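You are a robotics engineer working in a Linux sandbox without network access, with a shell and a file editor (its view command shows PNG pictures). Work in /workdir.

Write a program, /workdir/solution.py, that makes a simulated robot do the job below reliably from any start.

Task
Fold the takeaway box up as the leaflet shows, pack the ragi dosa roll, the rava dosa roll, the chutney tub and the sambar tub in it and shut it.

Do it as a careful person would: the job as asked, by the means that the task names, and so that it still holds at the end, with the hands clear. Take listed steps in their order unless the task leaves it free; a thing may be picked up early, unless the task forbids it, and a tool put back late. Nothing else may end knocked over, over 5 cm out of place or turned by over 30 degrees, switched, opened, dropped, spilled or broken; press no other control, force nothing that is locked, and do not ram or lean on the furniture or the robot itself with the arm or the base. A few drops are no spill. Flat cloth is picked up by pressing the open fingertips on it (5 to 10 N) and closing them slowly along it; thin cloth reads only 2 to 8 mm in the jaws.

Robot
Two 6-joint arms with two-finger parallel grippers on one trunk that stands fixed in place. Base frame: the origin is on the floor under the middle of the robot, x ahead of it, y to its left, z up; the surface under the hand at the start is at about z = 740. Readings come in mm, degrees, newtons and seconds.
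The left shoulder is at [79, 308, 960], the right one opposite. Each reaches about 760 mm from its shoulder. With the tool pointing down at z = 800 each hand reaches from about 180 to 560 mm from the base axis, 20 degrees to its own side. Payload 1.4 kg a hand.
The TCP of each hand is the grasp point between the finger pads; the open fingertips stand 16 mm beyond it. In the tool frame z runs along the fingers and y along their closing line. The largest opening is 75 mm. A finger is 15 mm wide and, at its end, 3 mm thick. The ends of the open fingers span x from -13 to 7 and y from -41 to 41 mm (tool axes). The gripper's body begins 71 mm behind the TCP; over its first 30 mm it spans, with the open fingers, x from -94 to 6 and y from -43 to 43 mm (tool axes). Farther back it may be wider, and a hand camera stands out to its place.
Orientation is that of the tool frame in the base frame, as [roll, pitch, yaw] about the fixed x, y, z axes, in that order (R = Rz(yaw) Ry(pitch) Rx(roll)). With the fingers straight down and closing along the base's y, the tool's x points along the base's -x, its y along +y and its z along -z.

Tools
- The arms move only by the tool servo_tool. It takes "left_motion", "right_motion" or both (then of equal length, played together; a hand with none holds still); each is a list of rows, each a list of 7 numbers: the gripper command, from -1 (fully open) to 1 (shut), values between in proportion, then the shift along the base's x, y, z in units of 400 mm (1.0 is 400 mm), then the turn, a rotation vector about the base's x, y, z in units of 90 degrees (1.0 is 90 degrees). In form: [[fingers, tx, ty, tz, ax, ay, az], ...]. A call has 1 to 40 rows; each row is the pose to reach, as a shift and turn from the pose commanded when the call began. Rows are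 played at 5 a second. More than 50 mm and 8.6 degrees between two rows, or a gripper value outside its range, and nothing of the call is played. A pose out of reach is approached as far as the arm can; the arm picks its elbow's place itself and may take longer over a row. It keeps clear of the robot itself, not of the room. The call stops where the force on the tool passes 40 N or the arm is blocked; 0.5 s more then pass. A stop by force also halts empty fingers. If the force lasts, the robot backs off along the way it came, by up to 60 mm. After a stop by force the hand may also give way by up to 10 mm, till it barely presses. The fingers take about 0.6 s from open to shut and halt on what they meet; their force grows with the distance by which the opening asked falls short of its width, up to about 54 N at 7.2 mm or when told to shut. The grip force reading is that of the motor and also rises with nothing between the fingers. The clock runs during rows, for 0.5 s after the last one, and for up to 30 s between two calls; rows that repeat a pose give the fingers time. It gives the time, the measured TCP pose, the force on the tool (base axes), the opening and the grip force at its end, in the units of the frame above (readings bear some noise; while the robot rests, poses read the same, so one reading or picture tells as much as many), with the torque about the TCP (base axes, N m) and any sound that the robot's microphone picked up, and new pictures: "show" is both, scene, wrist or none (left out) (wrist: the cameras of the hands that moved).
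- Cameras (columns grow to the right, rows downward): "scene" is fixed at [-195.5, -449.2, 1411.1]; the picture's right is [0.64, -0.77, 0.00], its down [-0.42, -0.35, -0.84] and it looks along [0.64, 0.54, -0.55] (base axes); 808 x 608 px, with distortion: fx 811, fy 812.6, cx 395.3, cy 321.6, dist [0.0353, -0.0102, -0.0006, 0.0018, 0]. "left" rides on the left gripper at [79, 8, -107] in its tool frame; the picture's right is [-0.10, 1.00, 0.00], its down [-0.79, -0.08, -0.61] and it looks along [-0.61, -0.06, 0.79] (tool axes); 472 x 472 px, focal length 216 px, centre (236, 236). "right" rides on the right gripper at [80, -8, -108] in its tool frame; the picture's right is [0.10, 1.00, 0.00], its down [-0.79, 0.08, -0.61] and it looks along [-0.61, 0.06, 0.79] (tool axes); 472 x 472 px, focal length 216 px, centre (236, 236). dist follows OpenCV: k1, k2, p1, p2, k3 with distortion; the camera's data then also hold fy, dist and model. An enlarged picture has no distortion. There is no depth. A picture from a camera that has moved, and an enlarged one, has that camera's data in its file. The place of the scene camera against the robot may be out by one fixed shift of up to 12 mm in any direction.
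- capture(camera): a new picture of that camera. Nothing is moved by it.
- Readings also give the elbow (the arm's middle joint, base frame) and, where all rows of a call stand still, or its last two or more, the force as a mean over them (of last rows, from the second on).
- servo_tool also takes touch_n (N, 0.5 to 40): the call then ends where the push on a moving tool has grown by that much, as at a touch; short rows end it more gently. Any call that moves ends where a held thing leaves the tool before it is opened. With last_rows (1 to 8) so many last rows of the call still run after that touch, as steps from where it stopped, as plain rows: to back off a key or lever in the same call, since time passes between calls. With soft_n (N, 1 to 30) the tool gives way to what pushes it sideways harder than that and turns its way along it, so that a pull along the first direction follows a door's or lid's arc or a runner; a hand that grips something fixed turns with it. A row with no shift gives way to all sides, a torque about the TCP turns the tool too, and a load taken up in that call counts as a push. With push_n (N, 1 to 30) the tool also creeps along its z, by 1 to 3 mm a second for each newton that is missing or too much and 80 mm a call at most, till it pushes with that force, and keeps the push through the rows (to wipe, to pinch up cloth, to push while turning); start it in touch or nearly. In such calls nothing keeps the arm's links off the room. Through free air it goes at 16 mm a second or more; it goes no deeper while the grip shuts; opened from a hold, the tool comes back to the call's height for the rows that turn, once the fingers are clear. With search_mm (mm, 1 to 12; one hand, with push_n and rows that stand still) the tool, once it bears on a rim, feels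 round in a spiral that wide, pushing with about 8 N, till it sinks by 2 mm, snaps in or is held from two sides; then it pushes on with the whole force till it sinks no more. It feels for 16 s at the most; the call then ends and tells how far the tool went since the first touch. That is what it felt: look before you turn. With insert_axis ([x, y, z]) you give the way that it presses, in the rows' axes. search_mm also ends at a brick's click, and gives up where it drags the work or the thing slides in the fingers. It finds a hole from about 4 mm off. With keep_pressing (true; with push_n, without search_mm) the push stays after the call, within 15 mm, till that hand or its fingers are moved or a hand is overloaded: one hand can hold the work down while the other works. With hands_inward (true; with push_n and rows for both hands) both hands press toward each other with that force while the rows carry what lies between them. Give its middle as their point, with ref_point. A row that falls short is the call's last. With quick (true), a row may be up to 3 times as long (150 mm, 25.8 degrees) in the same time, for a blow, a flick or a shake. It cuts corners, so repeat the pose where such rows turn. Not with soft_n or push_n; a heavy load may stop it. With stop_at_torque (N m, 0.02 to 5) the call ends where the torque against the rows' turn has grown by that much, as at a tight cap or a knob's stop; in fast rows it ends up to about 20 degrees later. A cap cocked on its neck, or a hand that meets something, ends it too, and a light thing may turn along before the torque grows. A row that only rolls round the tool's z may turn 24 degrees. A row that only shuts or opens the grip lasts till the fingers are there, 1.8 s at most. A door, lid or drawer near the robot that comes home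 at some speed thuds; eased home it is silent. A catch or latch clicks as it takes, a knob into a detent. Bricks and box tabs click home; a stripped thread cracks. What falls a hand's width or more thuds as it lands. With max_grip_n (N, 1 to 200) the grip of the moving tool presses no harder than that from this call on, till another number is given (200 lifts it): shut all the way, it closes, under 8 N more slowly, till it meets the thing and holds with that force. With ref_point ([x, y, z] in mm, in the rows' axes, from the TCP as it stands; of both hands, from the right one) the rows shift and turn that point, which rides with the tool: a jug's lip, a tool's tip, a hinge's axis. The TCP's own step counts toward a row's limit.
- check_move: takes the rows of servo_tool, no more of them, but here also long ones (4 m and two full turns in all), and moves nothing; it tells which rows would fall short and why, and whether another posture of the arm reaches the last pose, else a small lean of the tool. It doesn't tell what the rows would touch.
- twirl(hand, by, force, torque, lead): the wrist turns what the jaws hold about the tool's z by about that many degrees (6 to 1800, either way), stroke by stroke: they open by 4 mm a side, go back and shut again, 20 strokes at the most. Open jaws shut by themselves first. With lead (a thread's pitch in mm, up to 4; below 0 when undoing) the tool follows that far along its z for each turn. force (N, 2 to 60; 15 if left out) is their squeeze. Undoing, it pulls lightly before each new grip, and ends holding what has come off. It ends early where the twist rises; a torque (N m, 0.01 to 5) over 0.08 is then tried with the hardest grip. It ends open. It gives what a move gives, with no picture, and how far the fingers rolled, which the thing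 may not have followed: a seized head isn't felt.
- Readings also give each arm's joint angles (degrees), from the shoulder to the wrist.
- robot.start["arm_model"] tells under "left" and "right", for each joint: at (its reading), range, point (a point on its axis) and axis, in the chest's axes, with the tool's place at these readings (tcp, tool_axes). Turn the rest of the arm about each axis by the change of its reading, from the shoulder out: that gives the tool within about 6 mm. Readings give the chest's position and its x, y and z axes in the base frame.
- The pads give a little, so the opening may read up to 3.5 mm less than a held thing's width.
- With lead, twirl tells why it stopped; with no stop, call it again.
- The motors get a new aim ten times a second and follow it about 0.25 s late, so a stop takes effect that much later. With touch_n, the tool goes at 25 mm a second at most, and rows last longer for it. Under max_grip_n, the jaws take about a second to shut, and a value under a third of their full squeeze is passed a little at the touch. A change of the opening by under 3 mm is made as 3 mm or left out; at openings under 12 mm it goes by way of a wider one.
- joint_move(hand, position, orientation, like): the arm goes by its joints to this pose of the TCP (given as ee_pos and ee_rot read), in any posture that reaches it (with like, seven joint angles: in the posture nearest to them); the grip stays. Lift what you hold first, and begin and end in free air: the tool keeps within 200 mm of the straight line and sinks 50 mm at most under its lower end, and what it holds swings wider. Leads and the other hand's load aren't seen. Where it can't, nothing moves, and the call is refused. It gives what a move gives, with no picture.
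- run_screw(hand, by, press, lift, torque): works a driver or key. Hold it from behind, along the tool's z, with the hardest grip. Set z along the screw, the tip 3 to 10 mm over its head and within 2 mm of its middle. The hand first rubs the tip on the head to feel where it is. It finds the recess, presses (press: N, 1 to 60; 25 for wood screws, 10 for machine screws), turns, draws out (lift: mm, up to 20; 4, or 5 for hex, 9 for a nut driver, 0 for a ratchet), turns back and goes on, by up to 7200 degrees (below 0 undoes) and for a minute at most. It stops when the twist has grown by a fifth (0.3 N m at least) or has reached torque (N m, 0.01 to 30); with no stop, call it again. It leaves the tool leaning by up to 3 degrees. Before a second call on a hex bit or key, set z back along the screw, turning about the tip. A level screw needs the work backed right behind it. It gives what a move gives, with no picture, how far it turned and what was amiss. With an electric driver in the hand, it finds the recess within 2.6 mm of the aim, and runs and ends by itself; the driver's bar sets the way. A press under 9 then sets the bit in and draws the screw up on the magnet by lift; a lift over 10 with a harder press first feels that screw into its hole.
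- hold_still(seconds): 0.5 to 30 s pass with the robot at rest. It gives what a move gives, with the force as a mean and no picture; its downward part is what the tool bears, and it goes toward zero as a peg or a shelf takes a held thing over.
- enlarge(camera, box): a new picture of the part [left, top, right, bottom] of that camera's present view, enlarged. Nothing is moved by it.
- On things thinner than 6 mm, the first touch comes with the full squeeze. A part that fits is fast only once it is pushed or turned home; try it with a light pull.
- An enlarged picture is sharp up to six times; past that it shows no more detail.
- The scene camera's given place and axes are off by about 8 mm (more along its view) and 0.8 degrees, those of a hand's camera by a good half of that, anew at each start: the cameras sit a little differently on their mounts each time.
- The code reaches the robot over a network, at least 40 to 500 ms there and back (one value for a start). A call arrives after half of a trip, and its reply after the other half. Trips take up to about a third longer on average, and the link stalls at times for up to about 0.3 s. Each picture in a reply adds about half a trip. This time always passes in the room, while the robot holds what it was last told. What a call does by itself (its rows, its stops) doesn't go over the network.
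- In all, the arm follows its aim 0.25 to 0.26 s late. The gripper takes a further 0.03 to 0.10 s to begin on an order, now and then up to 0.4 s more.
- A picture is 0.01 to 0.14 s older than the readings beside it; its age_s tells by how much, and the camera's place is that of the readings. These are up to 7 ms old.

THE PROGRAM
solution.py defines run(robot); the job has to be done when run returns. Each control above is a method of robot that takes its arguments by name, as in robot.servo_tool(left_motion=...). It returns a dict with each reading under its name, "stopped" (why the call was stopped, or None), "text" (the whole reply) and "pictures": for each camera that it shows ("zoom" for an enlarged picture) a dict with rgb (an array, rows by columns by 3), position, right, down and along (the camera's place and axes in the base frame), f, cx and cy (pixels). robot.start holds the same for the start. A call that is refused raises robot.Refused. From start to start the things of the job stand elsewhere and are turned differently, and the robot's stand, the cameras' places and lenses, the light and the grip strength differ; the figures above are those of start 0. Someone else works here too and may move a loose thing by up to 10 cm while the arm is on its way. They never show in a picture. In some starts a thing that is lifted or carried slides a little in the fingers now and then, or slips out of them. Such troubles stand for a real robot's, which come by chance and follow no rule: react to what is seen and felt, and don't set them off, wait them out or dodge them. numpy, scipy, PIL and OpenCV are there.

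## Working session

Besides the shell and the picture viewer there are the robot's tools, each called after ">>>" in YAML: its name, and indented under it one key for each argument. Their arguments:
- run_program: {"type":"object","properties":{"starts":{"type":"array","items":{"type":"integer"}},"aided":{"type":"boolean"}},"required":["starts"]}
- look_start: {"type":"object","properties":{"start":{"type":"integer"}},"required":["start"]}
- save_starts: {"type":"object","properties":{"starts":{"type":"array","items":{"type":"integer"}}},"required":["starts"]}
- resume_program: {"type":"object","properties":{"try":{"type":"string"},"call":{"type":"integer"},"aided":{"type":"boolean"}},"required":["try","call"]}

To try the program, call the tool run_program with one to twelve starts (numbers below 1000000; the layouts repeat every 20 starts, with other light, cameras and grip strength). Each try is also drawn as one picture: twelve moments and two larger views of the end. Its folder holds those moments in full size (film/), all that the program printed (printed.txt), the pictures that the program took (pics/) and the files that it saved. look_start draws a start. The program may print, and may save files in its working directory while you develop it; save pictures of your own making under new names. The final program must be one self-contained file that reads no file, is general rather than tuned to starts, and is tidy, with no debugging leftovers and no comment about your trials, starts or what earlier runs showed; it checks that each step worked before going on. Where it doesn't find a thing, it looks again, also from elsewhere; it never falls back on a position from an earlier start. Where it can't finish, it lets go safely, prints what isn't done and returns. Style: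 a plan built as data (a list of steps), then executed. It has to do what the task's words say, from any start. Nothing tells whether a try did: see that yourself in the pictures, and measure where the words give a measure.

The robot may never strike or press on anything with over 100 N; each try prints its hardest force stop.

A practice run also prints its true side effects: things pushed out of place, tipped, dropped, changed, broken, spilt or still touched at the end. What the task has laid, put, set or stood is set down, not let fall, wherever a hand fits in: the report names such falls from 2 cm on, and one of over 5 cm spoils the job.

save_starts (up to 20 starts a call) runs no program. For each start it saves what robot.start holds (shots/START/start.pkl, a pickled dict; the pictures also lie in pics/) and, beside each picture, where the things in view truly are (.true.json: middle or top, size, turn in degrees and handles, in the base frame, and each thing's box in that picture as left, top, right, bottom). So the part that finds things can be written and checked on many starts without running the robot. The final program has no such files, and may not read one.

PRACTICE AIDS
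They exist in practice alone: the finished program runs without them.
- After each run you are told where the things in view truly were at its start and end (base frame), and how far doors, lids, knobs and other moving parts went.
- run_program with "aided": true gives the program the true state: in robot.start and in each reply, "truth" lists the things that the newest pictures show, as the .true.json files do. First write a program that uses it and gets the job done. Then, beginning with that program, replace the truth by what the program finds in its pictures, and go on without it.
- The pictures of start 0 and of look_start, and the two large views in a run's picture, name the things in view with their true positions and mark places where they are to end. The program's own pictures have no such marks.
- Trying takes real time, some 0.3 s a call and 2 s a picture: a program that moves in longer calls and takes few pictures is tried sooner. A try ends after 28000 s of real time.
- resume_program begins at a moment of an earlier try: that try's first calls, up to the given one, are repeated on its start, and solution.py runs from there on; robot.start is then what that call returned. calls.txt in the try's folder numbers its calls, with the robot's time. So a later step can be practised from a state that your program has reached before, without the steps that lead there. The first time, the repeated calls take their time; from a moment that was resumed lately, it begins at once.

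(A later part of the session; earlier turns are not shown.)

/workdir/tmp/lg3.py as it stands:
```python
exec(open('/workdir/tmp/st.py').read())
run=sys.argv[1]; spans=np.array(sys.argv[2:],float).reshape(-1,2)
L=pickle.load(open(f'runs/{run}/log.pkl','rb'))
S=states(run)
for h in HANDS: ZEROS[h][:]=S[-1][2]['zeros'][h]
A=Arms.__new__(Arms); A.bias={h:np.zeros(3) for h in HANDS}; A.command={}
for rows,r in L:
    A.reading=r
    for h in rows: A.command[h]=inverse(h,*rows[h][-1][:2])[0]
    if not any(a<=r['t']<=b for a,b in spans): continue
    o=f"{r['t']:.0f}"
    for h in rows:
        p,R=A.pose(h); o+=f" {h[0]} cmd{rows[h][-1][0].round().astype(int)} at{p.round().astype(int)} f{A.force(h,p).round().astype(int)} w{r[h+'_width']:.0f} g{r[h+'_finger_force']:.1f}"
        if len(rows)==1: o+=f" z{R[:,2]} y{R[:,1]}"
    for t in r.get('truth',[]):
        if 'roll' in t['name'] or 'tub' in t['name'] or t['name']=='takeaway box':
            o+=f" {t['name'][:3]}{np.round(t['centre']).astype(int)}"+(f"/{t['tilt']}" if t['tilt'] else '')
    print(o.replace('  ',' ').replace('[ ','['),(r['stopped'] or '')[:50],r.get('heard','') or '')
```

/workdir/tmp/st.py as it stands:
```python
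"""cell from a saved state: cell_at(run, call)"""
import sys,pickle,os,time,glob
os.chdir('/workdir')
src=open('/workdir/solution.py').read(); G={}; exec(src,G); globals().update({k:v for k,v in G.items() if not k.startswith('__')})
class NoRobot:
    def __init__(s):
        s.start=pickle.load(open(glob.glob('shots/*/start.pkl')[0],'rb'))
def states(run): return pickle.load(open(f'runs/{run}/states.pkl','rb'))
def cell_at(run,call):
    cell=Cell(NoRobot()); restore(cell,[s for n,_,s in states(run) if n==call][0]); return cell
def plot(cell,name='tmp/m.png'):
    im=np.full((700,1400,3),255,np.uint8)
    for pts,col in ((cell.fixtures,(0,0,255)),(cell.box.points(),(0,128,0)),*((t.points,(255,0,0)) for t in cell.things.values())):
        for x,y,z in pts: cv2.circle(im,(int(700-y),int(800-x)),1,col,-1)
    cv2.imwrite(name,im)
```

```bash
cd /workdir && python3 tmp/lg3.py 084_start87 920 962 2>&1 | cut -c1-150; sed -n 298,330p runs/084_start87/detail.txt | cut -c1-260
```

```text
922 r cmd[337 -41 752] at[338 -35 752] f[0 -2 4] w0 g43.6 z[0.2 0.1 -1. ] y[0.8 0.5 0.3] tak[361  1 741] rag[580 -230 756] rav[526 -256 756] chu[352 4
924 r cmd[328 -52 734] at[338 -34 747] f[2  2 -14] w0 g43.3 z[0.2 0.1 -1. ] y[0.8 0.5 0.3] tak[362  1 742] rag[580 -230 756] rav[526 -256 756] chu[352
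925 r cmd[318 -60 730] at[338 -38 745] f[-1  0 -13] w0 g43.6 z[0.2 0.1 -1. ] y[0.8 0.5 0.2] tak[362  1 747]/4 rag[580 -230 756] rav[526 -256 756] chu[
928 l cmd[503 167 966] at[504 166 964] f[-1 0 2] w48 g0.1 z[0.2 -0.3 -0.9] y[0.9 0.4 0.1] tak[362  1 747]/4 rag[580 -230 756] rav[526 -256 756] chu[35
931 l cmd[438 133 933] at[439 132 933] f[0 0 -1] w16 g0.2 z[0.2 -0.3 -0.9] y[0.9 0.4 0.1] tak[362  1 747]/3 rag[580 -230 756] rav[526 -256 756] chu[35
933 l cmd[438 133 933] at[440 132 935] f[0 0 -2] w2 g56.9 z[0.2 -0.3 -0.9] y[0.9 0.4 0.1] tak[363  0 747]/3 rag[580 -230 756] rav[526 -256 756] chu[35
938 l cmd[403 88 927] at[400 90 925] f[0 0 1] w2 g56.7 z[0.5 0.2 -0.9] y[-0.3 0.9 -0. ] tak[362  0 744]/2 rag[580 -230 756] rav[526 -256 756] chu[352 
942 l cmd[410 70 927] at[401 74 923] f[1 -1 2] w2 g57.4 z[0.4 0.3 -0.9] y[-0.8 0.6 -0.1] tak[361  1 742]/1 rag[580 -230 756] rav[526 -256 756] chu[352
943 l cmd[404 100 928] at[409 60 924] f[-1 -10  3] w2 g57.3 z[0.4 0.4 -0.9] y[-0.9 0.5 -0.2] tak[361  1 742]/1 rag[580 -230 756] rav[526 -256 756] chu
944 r cmd[339 -35 747] at[334 -39 742] f[0 -1 6] w0 g43.7 z[0.2 0.1 -1. ] y[0.8 0.5 0.2] tak[360  1 742]/1 rag[580 -230 756] rav[526 -256 756] chu[352
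945 r cmd[335 -39 744] at[335 -38 742] f[-1 -1 4] w0 g43.6 z[0.2 0.1 -1. ] y[0.8 0.5 0.2] tak[360  1 742]/1 rag[580 -230 756] rav[526 -256 756] chu[35
947 r cmd[339 -88 800] at[316 -108 781] f[1 -2 25] w0 g43.2 z[0.2 0. -1. ] y[0.8 0.5 0.1] tak[376 -38 751]/4 rag[580 -230 756] rav[526 -256 756] chu[3
950 l cmd[290 400 900] at[326 377 904] f[-9 9 -9] w3 g57.1 z[0.1 -0.1 -1. ] y[-0.1 1. -0.1] tak[290 168 761]/9 rag[580 -230 756] rav[526 -256 756] chu
952 r cmd[290 -400 900] at[289 -405 900] f[0 1 0] w0 g43.8 z[0. -0. -1.] y[-0. 1. -0.] tak[289 169 761]/9 rag[580 -230 756] rav[526 -256 756] chu[352 
956 l cmd[381  54 1036] at[347  82 1036] f[4 -5 -15] w75 g0.1 z[0.3 -0.2 -0.9] y[0.9 -0.  0.3] tak[293 165 741] rag[580 -230 756] rav[526 -256 756] ch
960 l cmd[290 400 900] at[291 399 897] f[1 0 5] w75 g0.0 z[-0. 0. -1.] y[0. 1. 0.] tak[293 165 741] rag[580 -230 756] rav[526 -256 756] chu[352 462 75
[606 t=1097] arrange lid flap [365.4   8.4 231.3] 18 [365.   0. 220.]
[608 t=1109] confirm [367.   7. 232.] [-2.2  3.4 -0.3] [0.83] [ 0.1 -0.8  0.  -0.1  0.1  0.1] fw=88 wt=89(84) iw=90(96) bw=12 l=24 lf=-11 rs=89 rlw=64 rfe=91 rbe=90 ls=90 llw=63 lfe=91 lbe=84
[616 t=1123] confirm [368.   4. 220.] [-5.   3.8  0.4] [0.85] [-0.2 -0.5 -0.  -0.3 -0.3 -1.3] fw=88 wt=89(84) iw=90(96) bw=12 l=24 lf=-11 rs=89 rlw=64 rfe=91 rbe=90 ls=90 llw=63 lfe=91 lbe=84
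[621 t=1130] confirm [367.   6. 221.] [-5.9  5.8  0.6] [0.85] [-0.  -0.5  0.   0.1 -0.2 -0.4] fw=88 wt=89(84) iw=90(96) bw=12 l=24 lf=-12 rs=89 rlw=64 rfe=91 rbe=90 ls=90 llw=62 lfe=91 lbe=84
[624 t=1136] lid flap right {'bw': 32, 'l': 35, 'lf': 3} {'bw': 15, 'l': 16, 'lf': 124} 18 fw=90 iw=96 lbe=83 lfe=90 ls=89 l=40 lf=4 rfe=90 rlw=63 wt=84
[626 t=1142]   top 2 fw=90 iw=96 lfe=90 ls=89 l=20 lf=123 rfe=90 rlw=63 wt=84
[638 t=1166] survey [367.   9. 221.] [-3.2  3.6 -0.1] [0.9, 0.86] fw=87 wt=91(84) iw=91(96) bw=15 l=26 lf=72(68) rs=91 rlw=64 rfe=91 rbe=89 ls=90 llw=63 lfe=91 lbe=84
[638 t=1166] 1166s lf 72 (68)
[638 t=1166] arrange ragi dosa roll [366.8   8.6 220.9] 19 None
[638 t=1166] pack ragi dosa roll right 15 [ 0.2  0.1 -1. ] [0.  0.  8.8]
[640 t=1171] spot ragi [  64. -756.   -6.] 0.0
[655 t=1203] survey [366.   8. 221.] [-3.8  3.2 -0. ] [0.91, 0.85, 0.85, 0.87] fw=88 wt=90(84) iw=90(96) bw=15 l=26 lf=72(68) rs=91 rlw=65 rfe=91 rbe=89 ls=90 llw=63 lfe=92 lbe=84
[657 t=1207] spot ragi [ 573.5 -228.4   27. ] 0.52
[658 t=1211] 1211s rdr -1000
[658 t=1211] arrange ragi dosa roll [366.2   8.2 221. ] 24 None
[658 t=1211] pack ragi dosa roll right 20 [ 0.2  0.1 -1. ] [0.  0.  8.8]
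[660 t=1214] spot ragi [  64. -756.   -6.] 0.0
[675 t=1246] survey [366.   9. 221.] [-3.6  4.2 -0. ] [0.92, 0.84, 0.89, 0.88] fw=88 wt=89(84) iw=90(96) bw=15 l=27 lf=70 rs=91 rlw=64 rfe=92 rbe=88 ls=90 llw=63 lfe=92 lbe=84
[677 t=1250] spot ragi [ 574.5 -227.    25.5] 0.46
[680 t=1258] spot ragi [  64. -756.   -6.] 0.0
[699 t=1282] spot ragi [ 562.8 -228.3  176. ] 0.18
```

```bash
cd /workdir && cat tmp/fronts.py; for n in 72 79 83 87; do echo == $n; awk '/arrange front wall/{c++} c==1' runs/084_start$n/detail.txt | grep -v "lane -13[0-9]" | head -16 | cut -c1-210; done
```

```text
import sys,re,glob
for f in sys.argv[1:]:
    L=open(f+'/detail.txt').read().split('\n'); cur=None
    for l in L:
        m=re.search(r'arrange front wall (\[.*?\]) (\S+) (.*)',l)
        if m: cur=[f[-2:]]; n=0; continue
        if cur is None: continue
        m=re.search(r'lane (-?\d+),(-?\d+) F(-?\d+),(-?\d+)',l)
        if m:
            n+=1
            if n>1 and len(cur)<17 and (int(m.group(1))<-15 or int(m.group(2))<60): cur.append('%s,%s/%s,%s'%m.groups())
        if 'confirm' in l: cur.append('<%s>'%' '.join('%.0f'%float(x) for x in re.findall(r'\[([^]]*)\]',l)[2].split()[:2]))
        m=re.search(r'\d+s fw (-?\d+)',l)
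        if m: print('OK ' if int(m.group(1))>80 else 'BAD',*cur); cur=None
== 72
[363 t=718] arrange front wall [390.1  41.9 182.9] 30 None
[365 t=721] confirm [389.  37. 183.] [-6.1  4.3 -0. ] [0.81] [ 0.2 -0.1  0.   0.1  0.4  0.6] rs=90 rfe=90 rbe=88 ls=85 llw=-4 lfe=85 lbe=83
[366 t=722]    lane -140,21 F2,-0 lfe=88 ls=84 rfe=89 rs=89
[367 t=723]    lane -140,16 F2,0 lfe=88 ls=84 rfe=89 rs=89
[368 t=724]    lane -140,16 F3,-1 lfe=88 ls=84 rfe=89 rs=89
[380 t=738] confirm [375.  36. 183.] [-20.4   2.7   0.4] [0.74] [ 0.2 -0.3 -0.   1.3  0.2  1.9] rs=89 rfe=90 rbe=88 ls=85 llw=-4 lfe=85 lbe=83
[384 t=744]    lane -102,3 F2,0 lbe=83 lfe=88 ls=84 rbe=88 rfe=89 rs=82
[389 t=753] confirm [386.  36. 183.] [-4.6  2.9 -0.7] [0.77] [-0.7  0.2  0.  -1.1 -0.   0.8] rs=89 rfe=90 rbe=88 ls=85 llw=-4 lfe=85 lbe=83
[393 t=760]    lane -99,14 F8,-3 fw=9 iw=6 lbe=83 lfe=88 ls=84 rbe=88 rfe=89 rs=88 wt=6
[394 t=761]    lane -94,16 F14,-3 iw=16 lbe=83 lfe=88 ls=84 rbe=88 rfe=89 rs=88 wt=18
[395 t=762]    lane -102,12 F6,-2 fw=6 iw=6 lbe=83 lfe=88 ls=84 rbe=88 rfe=89 rs=88 wt=8
[415 t=804] survey [388.  40. 184.] [-3.3  7.8  0.5] [0.87, 0.88, 0.89, 0.91] wt=3 iw=4 rs=90 rfe=90 rbe=88 ls=84 lfe=85(88) lbe=83
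[415 t=804] 804s fw 3 (0)
== 79
[289 t=597] arrange front wall [401.6  59.5 180.2] 29 None
[291 t=601] confirm [391.  58. 180.] [-18.6   6.3   2.2] [0.78] [ 0.  -0.4  0.2  0.9  0.1  3.8] rs=91 rfe=88 rbe=92 ls=93(90) llw=-4 lfe=93(88) lbe=85
[308 t=624] confirm [406.  63. 180.] [-4.3 11.1  1.7] [0.82] [ 0.2 -0.1 -0.  -1.3 -0.4 -0.2] rs=91 rfe=88 rbe=92 ls=93(90) llw=-4 lfe=93(88) lbe=85
[312 t=631]    lane -97,8 F1,-1 lbe=85 lfe=88 ls=90 rbe=91 rfe=89 rs=82
[317 t=640] confirm [407.  62. 180.] [-4.2 11.3  0.9] [0.58] [-0.6  0.   0.  -0.1  0.1 -5.1] rs=92(88) rfe=88 rbe=92 ls=93(90) llw=-4 lfe=93(88) lbe=85
[321 t=648]    lane -95,14 F3,0 fw=8 iw=6 lbe=85 lfe=88 ls=90 rbe=91 rfe=89 rs=88 wt=7
[322 t=649]    lane -86,21 F4,1 fw=12 iw=10 lbe=85 lfe=88 ls=90 rbe=91 rfe=89 rs=88 wt=11
[323 t=650]    lane -69,24 F3,-0 fw=12 iw=15 lbe=85 lfe=88 ls=90 rbe=91 rfe=89 rs=88 wt=22
[324 t=652]    lane -59,17 F3,-0 fw=14 iw=16 lbe=85 lfe=88 ls=90 rbe=91 rfe=89 rs=88 wt=24
[325 t=653]    lane -54,13 F6,-1 fw=15 iw=17 lbe=85 lfe=88 ls=90 rbe=91 rfe=89 rs=88 wt=26
[326 t=654]    lane -50,14 F13,-5 fw=17 iw=15 lbe=85 lfe=88 ls=90 rbe=91 rfe=89 rs=88 wt=27
[327 t=656]    lane -54,11 F2,0 fw=16 iw=15 lbe=85 lfe=88 ls=90 rbe=91 rfe=89 rs=88 wt=24
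[345 t=694] survey [404.  54. 180.] [-7.2  5.9  1.9] [0.78, 0.86, 0.85, 0.87] wt=8 iw=9(6) rs=90 rfe=88 rbe=92 ls=93 llw=-4(0) lfe=92(88) lbe=85
[345 t=694] 694s fw 2 (2)
== 83
[348 t=626] arrange front wall [387.7 144.2 179.4] 27 None
[350 t=630] confirm [389. 142. 180.] [-7.  -3.3 -0.3] [0.83] [ 0.3 -0.2 -0.  -0.1  0.2  0.5] wt=3(-0) iw=3(-0) rs=90 rfe=90 rbe=90 ls=91 llw=-5 lfe=85 lbe=90
[366 t=647] confirm [387. 146. 179.] [-9.3  0.7 -0.7] [0.85] [ 0.   0.  -0.   0.2 -0.4 -1. ] wt=3(-0) iw=3(-0) rs=90 rfe=90 rbe=90 ls=91 llw=-5 lfe=85 lbe=90
[370 t=653]    lane -97,5 F-1,2 lbe=91 lfe=86 ls=88 rbe=89 rfe=90 rs=83
[375 t=661] confirm [389. 144. 179.] [-7.3  1.3 -1.3] [0.66] [-0.4  0.1  0.  -0.2  0.1 -4.2] wt=3 iw=3 rs=90 rfe=90 rbe=90 ls=90 llw=-5 lfe=85 lbe=90
[379 t=668]    lane -93,17 F3,2 fw=10 iw=8 lbe=91 lfe=86 ls=88 rbe=89 rfe=90 rs=88 wt=8
[380 t=669]    lane -84,23 F4,2 fw=14 iw=10 lbe=91 lfe=86 ls=88 rbe=89 rfe=90 rs=88 wt=11
[381 t=670]    lane -69,23 F3,2 fw=12 iw=15 lbe=91 lfe=86 ls=88 rbe=89 rfe=90 rs=88 wt=22
[382 t=670]    lane -60,18 F4,0 fw=13 iw=17 lbe=91 lfe=86 ls=88 rbe=89 rfe=90 rs=88 wt=26
[383 t=672]    lane -56,12 F8,-1 fw=10 iw=18 lbe=91 lfe=86 ls=88 rbe=89 rfe=90 rs=88 wt=32
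[384 t=672]    lane -52,10 F13,-1 fw=8 iw=17 lbe=91 lfe=86 ls=88 rbe=89 rfe=90 rs=88 wt=36
[385 t=674]    lane -55,6 F1,1 fw=9 iw=15 lbe=91 lfe=86 ls=88 rbe=89 rfe=90 rs=88 wt=31
[403 t=708] survey [390. 135. 179.] [-5.7 -0.8 -0.4] [0.88, 0.88, 0.88, 0.9] wt=9(14) iw=10(6) rs=90 rfe=90 rbe=90 ls=91 llw=-4 lfe=85 lbe=90
[403 t=708] 708s fw 2 (0)
== 87
[337 t=615] arrange front wall [392.7  75.9 161.4] 30 [350.  60. 170.]
[339 t=621] confirm [388.  75. 162.] [-9.9  2.4  0.8] [0.81] [ 0.  -0.1 -0.   0.4  0.1 -1.3] iw=3 lf=-3 rs=92(89) rfe=89 rbe=89 ls=90 llw=-5 lfe=85 lbe=83
[347 t=634] confirm [356.  58. 169.] [-6.5  2.1 -0.7] [0.79] [ 0.5 -0.3 -0.1 -0.5  0.2  0.7] iw=3(-0) lf=-3(0) rs=92 rfe=89 rbe=89 ls=90 llw=-5(0) lfe=85 lbe=83
[366 t=654] confirm [353.  58. 169.] [-9.3  2.2 -0.8] [0.8] [ 0.2 -0.1  0.   0.3 -0.  -0.3] iw=3(-0) lf=-3 rs=92 rfe=89 rbe=89 ls=90 llw=-5 lfe=85 lbe=83
[392 t=710] survey [353.  60. 169.] [-7.   3.3  0. ] [0.88, 0.86, 0.89, 0.9] iw=3(0) lf=-4(-0) rs=86(82) rfe=88 rbe=89 ls=89 llw=-5(0) lfe=85 lbe=83
[392 t=710] 710s fw -1 (0)
```

```bash
cd /workdir && python3 tmp/fronts.py runs/084_start* runs/083_start* | cut -c1-230; python3 tmp/lg3.py 084_start87 654 668 | cut -c1-140; cat s/b_box.py | sed -n 1,60p
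```

```text
OK  62 <11 -10> <7 -10> -136,21/1,-1 -137,19/2,-1 -136,17/1,-1 -137,16/2,-2 -137,13/2,-2 -137,11/2,-1 -136,9/1,-1 -136,7/1,-1 -136,6/2,-2 -136,3/1,-1 -136,3/2,-2 -135,3/2,-3 -135,3/3,-4 -135,3/4,-5 <5 -6> <10 -9>
OK  71 <-1 -8> -137,18/1,0 -137,16/0,1 -137,14/0,1 -137,12/1,0 -138,9/1,0 -138,8/1,0 -138,6/2,-1 -138,4/1,-0 -138,3/1,-0 -138,1/2,-1 -137,1/2,-2 -137,0/3,-3 -136,3/-2,2 <-3 -7> -100,3/0,1 <-2 -3>
BAD 72 <-6 4> -140,16/2,0 -140,16/3,-1 -139,14/2,-0 -138,11/1,0 -139,10/2,-1 -139,8/3,-1 -139,6/2,-1 -139,4/2,-1 -137,3/1,-0 -138,2/3,-2 -138,2/4,-4 -138,4/1,1 <-20 3> -102,3/2,0 <-5 3>
BAD 72 <-6 6> -135,20/-0,0 -135,18/0,0 -136,15/-0,0 -136,13/-1,1 -135,11/-1,1 -136,10/0,0 -136,7/-0,1 -134,6/-2,1 -134,3/-2,1 -134,3/-1,0 -134,3/0,-1 -133,3/2,-3 -133,6/-3,2 <-18 2>
OK  72 <-5 5> -136,20/1,-1 -136,19/1,-1 -136,17/1,-1 -136,14/0,0 -135,12/-1,1 -134,9/-2,2 -134,8/-1,1 -135,7/1,-1 -135,5/0,-0 -135,4/1,-1 -135,4/2,-3 -135,4/4,-5 -134,6/-2,1 <-19 2> -90,7/2,-1 <-8 7>
BAD 79 <-19 6> -134,21/-0,0 -134,19/0,-0 -135,17/0,0 -134,15/-0,0 -134,13/-0,0 -134,11/-1,0 -135,9/0,-1 -134,8/0,-0 -134,5/-0,-0 -133,3/-1,0 -133,3/0,-1 -133,3/1,-2 -133,3/2,-4 -133,7/-2,1 <-4 11> <-4 11>
OK  79 <-18 5> -135,21/1,-1 -135,18/0,0 -135,16/1,-0 -135,15/1,-1 -136,13/1,-1 -135,10/0,0 -135,9/0,-0 -134,6/-1,1 -135,5/0,-0 -135,3/0,-0 -135,3/2,-2 -134,3/2,-3 -134,3/3,-4 -136,6/-0,0 <-6 9>
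OK  82 <8 -9> <8 -10> -137,20/1,-1 -137,18/2,-1 -137,17/2,-2 -137,15/2,-1 -136,12/1,-0 -136,10/1,-1 -136,9/1,-1 -136,7/1,-1 -136,6/2,-1 -136,4/2,-2 -136,2/2,-1 -136,1/2,-2 -136,1/3,-3 -135,1/3,-4 <6 -7> <8 -8>
BAD 83 <-7 -3> -134,21/0,-0 -134,20/0,-0 -135,17/1,-1 -134,16/0,-0 -134,14/0,-0 -134,11/-0,0 -134,11/1,-1 -135,8/1,-1 -134,6/-0,0 -133,5/0,-1 -134,5/1,-2 -133,5/2,-4 -133,5/-2,3 <-9 1> -97,5/-1,2 <-7 1>
OK  83 <-6 -3> -137,20/1,-1 -137,18/1,-1 -138,16/2,-1 -138,14/2,-1 -138,13/2,-2 -138,10/2,-2 -138,8/2,-2 -137,7/2,-2 -137,5/2,-1 -137,3/2,-2 -137,4/3,-4 -136,4/4,-5 -139,4/1,0 <-8 1> -95,4/3,-1
BAD 87 <-10 2> <-6 2> -139,25/6,-6 -139,23/5,-5 -138,20/5,-5 -138,18/4,-4 -139,17/5,-5 -138,15/5,-5 -138,13/4,-5 -137,10/3,-4 -138,7/4,-4 -138,5/3,-3 -137,4/4,-4 -136,4/4,-5 -136,4/5,-6 -136,4/6,-7 <-9 2>
OK  87 <-6 2> -136,21/1,-1 -136,19/2,-2 -136,17/1,-1 -136,16/2,-2 -136,13/1,-1 -135,12/1,-1 -135,9/1,-1 -134,7/-0,0 -136,5/1,-1 -135,4/0,-0 -135,3/2,-2 -135,3/2,-3 -135,3/3,-5 -135,4/-1,2 <-9 3> <-0 3>
OK  88 <3 8> <3 6> -134,22/2,-2 -135,20/2,-2 -135,18/2,-2 -135,16/2,-2 -134,14/0,-1 -134,11/-1,0 -134,9/-0,0 -134,7/0,-1 -134,6/1,-1 -134,4/1,-1 -134,3/1,-2 -134,3/3,-4 -134,3/5,-7 -136,5/-1,2 <2 8> <1 7>
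OK  89 <-6 4> -138,19/2,-0 -137,17/1,-0 -137,14/1,0 -138,13/2,-0 -138,11/2,-0 -137,10/2,-1 -137,7/2,-1 -137,6/2,-1 -137,3/2,-1 -137,3/4,-3 -136,3/4,-4 -138,3/-1,2 <-7 5> -102,3/2,1 <-3 4>
OK  90 <-1 1> -135,22/1,-2 -136,20/1,-2 -136,18/2,-2 -136,16/2,-2 -137,13/2,-1 -136,12/2,-2 -137,9/2,-2 -137,7/3,-2 -137,7/3,-3 -138,4/3,-3 -138,2/3,-3 -137,2/4,-4 -136,2/4,-5 -141,2/2,0 <1 -0> <1 -0>
OK  93 <5 -2> -136,21/1,-1 -136,18/1,-0 -135,16/0,0 -135,14/-0,0 -135,13/1,-1 -135,10/-0,0 -135,8/0,-0 -135,6/0,-0 -135,6/1,-1 -135,6/2,-3 -135,6/3,-4 -135,5/-2,2 <5 -2> -99,5/-0,1 <7 -1>
OK  96 <5 3> <6 6> -133,23/0,-1 -133,20/0,-0 -133,19/-0,-0 -133,17/-0,-0 -133,15/-0,-0 -132,13/-0,-0 -132,10/-1,0 -133,8/-0,-0 -133,6/-0,-0 -133,5/0,-1 -133,6/1,-2 -133,6/2,-4 -133,7/-1,1 <8 8> <10 5>
OK  61 <-9 -9> -136,10/1,-1 -136,7/1,-1 -136,5/2,-2 -136,3/2,-2 -135,3/4,-4 -134,7/-1,0 <-7 0> -97,6/-1,1 <-0 2> -94,17/4,-0 -87,24/9,-3 -67,26/7,-3 -59,16/6,-2 -52,14/8,-2 -39,18/5,-0
OK  63 <-6 -5> -136,9/1,-1 -135,7/0,0 -135,5/1,-1 -135,5/2,-3 -136,5/4,-5 -134,7/-1,1 <-10 2> -97,6/-1,1 <-12 2> -95,16/4,1 -86,22/6,0 -68,23/4,1 -61,17/5,-1 -55,12/8,-1 -50,11/12,-2
OK  65 <-11 -6> -136,10/2,-2 -136,7/1,-1 -136,4/1,-0 -136,4/3,-3 -136,4/4,-5 -136,7/1,-0 <-10 -3> -98,6/1,-0 <-8 -5> -96,15/5,-2 -87,21/8,-2 -69,23/6,-1 -65,16/12,-5 -53,14/12,-4 -40,17/7,-1
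OK  67 <-5 0> <-5 -0> -135,10/1,-0 -134,8/0,-0 -135,5/1,-1 -135,5/2,-2 -134,5/2,-4 -133,7/-1,1 <-7 -0> -97,5/-1,2 <-5 0> -93,17/3,2 -86,24/5,0 -67,24/2,1 -63,16/6,-1 -53,14/8,-2
OK  68 <1 8> <2 6> -136,9/1,-1 -135,7/1,-0 -135,4/-0,0 -135,2/0,-0 -134,2/2,-3 -134,2/4,-5 -133,7/-3,2 <0 7> -98,6/2,-1 <1 6> -95,13/4,-0 -85,21/4,1 -71,22/4,1 -60,17/5,-1
OK  69 <-5 5> -136,11/2,-2 -137,8/2,-2 -137,6/2,-3 -137,5/3,-3 -136,5/3,-5 -136,7/1,-1 <-6 6> -98,7/2,-1 <-4 4> -96,15/4,-2 -89,18/6,-1 -70,21/5,-1 -60,17/6,-2 -53,13/7,-2 -49,14/12,-4
OK  70 <0 -3> -136,9/1,-1 -136,6/0,-0 -136,5/1,-1 -136,5/2,-3 -136,5/3,-4 -136,5/-1,1 <2 -1> -96,5/-2,2 <3 1> -92,19/3,1 -85,21/3,1 -76,23/7,-2 -59,17/6,-2 -52,11/6,-0 -51,13/11,-2
OK  71 <-0 -7> -135,9/1,-0 -136,7/1,-0 -136,4/0,0 -137,2/2,-1 -136,1/2,-2 -136,1/4,-4 -136,7/1,-1 <-3 -1> -100,6/2,-1 <-2 -2> -96,15/5,-1 -89,19/6,-1 -69,24/5,-1 -60,18/6,-3 -52,13/7,-2
OK  72 <-6 2> -136,10/1,-1 -136,8/1,-1 -135,5/1,-1 -135,4/1,-2 -135,4/2,-3 -135,6/-1,0 <-15 6> -99,6/1,-0 <-1 -1> -98,18/7,-3 -92,20/12,-4 -66,25/6,-2 -59,19/7,-4 -53,16/10,-4 -39,19/8,-3
OK  78 <-17 7> -135,9/-1,1 -135,7/-0,0 -135,4/-0,0 -135,2/-0,-0 -134,2/0,-1 -133,2/1,-3 -134,6/-2,1 <-6 8> -97,5/-1,2 <-6 7> -96,15/4,1 -83,22/3,2 -71,23/4,1 -59,18/5,-0 -52,14/6,-1
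BAD 79 <-18 7> -135,11/2,-2 -136,9/3,-3 -136,6/3,-3 -135,4/2,-2 -135,3/4,-4 -136,8/2,-1 <-4 10> -97,8/2,-2 <-5 8> -99,12/6,-2 -85,22/7,-2 -68,26/7,-3 -60,19/10,-5 -51,17/13,-5 -54,15/3,-1
OK  79 <-20 6> -134,8/-2,1 -134,6/-2,1 -134,4/-1,1 -134,3/-1,-0 -133,3/0,-2 -133,3/2,-4 -133,7/-2,2 <-7 7> -95,4/4,-1 -91,11/8,-1 -66,25/3,0 -58,19/3,-1 -53,11/4,-0 -44,14/4,1 -36,27/3,2
654 r cmd[259 66 834] at[258 66 841] f[0 -1 -7] w44 g0.0 z[-0. 0. -1.] y[-1.  0.2 0. ] tak[362 56 742] rag[580 -230 756] rav[526 -256 756] c
656 r cmd[262 65 769] at[261 65 774] f[0 0 -5] w44 g0.0 z[-0. 0. -1.] y[-1.  0.2 0. ] tak[362 56 742] rag[580 -230 756] rav[526 -256 756] ch
658 r cmd[262 65 769] at[261 64 774] f[0 0 -5] w2 g57.0 z[-0. 0. -1.] y[-1.  0.2 0. ] tak[360 56 741] rag[580 -230 756] rav[526 -256 756] ch
659 r cmd[262 65 807] at[261 64 810] f[0 0 -2] w2 g57.2 z[0. 0. -1.] y[-1.  0.2 -0. ] tak[360 57 767]/7 rag[580 -230 756] rav[526 -256 756] 
660 l cmd[394 254 738] at[399 277 746] f[-3 -20 -19] w0 g0.0 z[-0.1 -0.7 -0.7] y[0.2 0.7 -0.7] tak[360 57 767]/7 rag[580 -230 756] rav[526 -
662 r cmd[262 64 809] at[261 63 811] f[0 0 -2] w28 g0.0 z[0. 0. -1.] y[-1.  0.2 -0. ] tak[360 57 741] rag[580 -230 756] rav[526 -256 756] ch
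664 r cmd[261 61 884] at[260 60 883] f[0 0 1] w28 g0.0 z[0. 0. -1.] y[-1.  0.2 0. ] tak[360 57 741] rag[580 -230 756] rav[526 -256 756] chu[
665 l cmd[397 273 745] at[397 273 744] f[0 1 1] w0 g0.0 z[-0.1 -0.7 -0.7] y[0.2 0.7 -0.7] tak[360 57 741] rag[580 -230 756] rav[526 -256 756
667 l cmd[407 327 796] at[409 330 794] f[-1 -1 0] w0 g0.2 z[-0.1 -0.7 -0.7] y[0.2 0.7 -0.7] tak[360 57 741] rag[580 -230 756] rav[526 -256 7

# ----------------------------------------------------------------- the box

# In the box's frame u runs across and v toward the lid, from the middle of the base.
CARD = 3.0
SIDE_U, END_V, EAR_V, WALL = 91.6, 96.5, 93.2, 53.1
LID_V, FLAP_V, WING_U = 149.6, 332.8, 87.0


def panel_table():
    """name: (parent, point on the crease, direction away from the crease, outline), all as it lies flat."""
    def strip(u0, v0, u1, v1):
        return [(-u0, v0), (u0, v0), (u1, v1), (-u1, v1)]

    table = {
        "base": (None, (0, 0), (0, 1), strip(SIDE_U, -END_V, SIDE_U, END_V)),
        "front wall": ("base", (0, -END_V), (0, -1), strip(93.5, -END_V, 93.5, -149.7)),
        "wall top": ("front wall", (0, -149.7), (0, -1), strip(89.5, -149.7, 89.5, -156.3)),
        "inner wall": ("wall top", (0, -156.3), (0, -1), strip(89.5, -156.3, 86.5, -207.5)),
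        "back wall": ("base", (0, END_V), (0, 1), strip(92, END_V, 92, LID_V)),
        "lid": ("back wall", (0, LID_V), (0, 1), strip(WING_U, LID_V, WING_U, FLAP_V)),
        "lid flap": ("lid", (0, FLAP_V), (0, 1), strip(82, FLAP_V, 70, 377)),
    }
    for s, side in SIDES.items():
        table[f"{side} side"] = ("base", (s * SIDE_U, 0), (s, 0),
                                 [(s * SIDE_U, -94), (s * 144.8, -94), (s * 144.8, 94), (s * SIDE_U, 94)])
        wing = [(WING_U, 155), (110, 167), (125, 184), (133, 204), (133, 307), (WING_U, 325)]
        table[f"{side} lid wing"] = ("lid", (s * WING_U, 0), (s, 0), [(s * u, v) for u, v in wing])
        for t, end in ENDS.items():
            ear = [(95, EAR_V), (143, EAR_V), (143, 133), (133, 153), (95, 153)]
            table[f"{side} {end} ear"] = (f"{side} side", (0, t * EAR_V), (0, t), [(s * u, t * v) for u, v in ear])
    return table


SIDES, ENDS = {1: "right", -1: "left"}, {-1: "front", 1: "back"}
PANELS = panel_table()
NAMES = list(PANELS)
PARENTS = [NAMES.index(parent or "base") for parent, _, _, _ in PANELS.values()]
CREASES = np.array([(*crease, 0.0) for _, crease, _, _ in PANELS.values()])
CREASE_LINES = np.array([(away[1], -away[0], 0.0) for _, _, away, _ in PANELS.values()])


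def signs(name):
    """On which side of the base a panel hangs, along u and along v."""
    return np.sign(np.mean(PANELS[name][3], axis=0)).astype(int).tolist()


def spread(outline, step=10):
    """Points all over a convex outline."""
    outline = np.array(outline, np.float32)
    rim = [np.linspace(a, b, int(norm(b - a) / step) + 1, endpoint=False)
           for a, b in zip(outline, np.roll(outline, -1, axis=0))]
    grid = itertools.product(*(np.arange(lo + step, hi, step) for lo, hi in zip(outline.min(0), outline.max(0))))
    inside = [p for p in grid if cv2.pointPolygonTest(outline, (float(p[0]), float(p[1])), False) > 0]
    return np.vstack(rim + [np.reshape(inside, (-1, 2))])


PANEL_POINTS = {name: spread(panel[3]) for name, panel in PANELS.items()}
```

```bash
cd /workdir && cat tmp/dry.sh; cat tmp/dry.py; cat tmp/sub.py; nproc; cat mk.sh
```

```text
#!/bin/bash
# dry.sh N... : dry runs on two cores
cd /workdir; export OMP_NUM_THREADS=1 OPENBLAS_NUM_THREADS=1
printf "%s\n" "$@" | xargs -P2 -I{} sh -c 'python3 tmp/fake.py {} > tmp/dry{}.txt 2>&1'
for i in "$@"; do grep -v "^peak" tmp/dry$i.txt | sed 's/ *LOW MARGIN \(.\)[a-z]* \(-[0-9]*\) \[[^]]*\]//g; s/Not done:.*//; s/The box is folded, packed and shut./OK/' | tr '\n' ' ' | cut -c1-650; echo; done
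def sub(p,a,b):
    p='/workdir/'+p; s=open(p).read(); assert s.count(a)==1,(p,a,s.count(a)); open(p,'w').write(s.replace(a,b))
def between(p,a,b,new):
    p='/workdir/'+p; s=open(p).read(); assert s.count(a)==1,(p,a,s.count(a)); i=s.index(a); j=s.index(b,i) if b else len(s); open(p,'w').write(s[:i]+new+s[j:])
2
#!/bin/sh
# mk.sh: development build; mk.sh final: the program without its development aids
cd /workdir
if [ "$1" = final ]; then
  cat s/a_kin.py s/b_box.py s/c_arms.py s/d_eyes.py s/e_cell.py s/f_ops.py s/g_plan.py | grep -vE '^\s*(note|note_box|note_state|trace)\(' > solution.py
else
  cat s/a_kin.py s/b_box.py s/c_arms.py s/d_eyes.py s/e_cell.py s/f_ops.py s/g_plan.py exp.py s/z_dev.py > solution.py
fi
python3 -m py_compile solution.pycat: tmp/dry.py: No such file or directory
```

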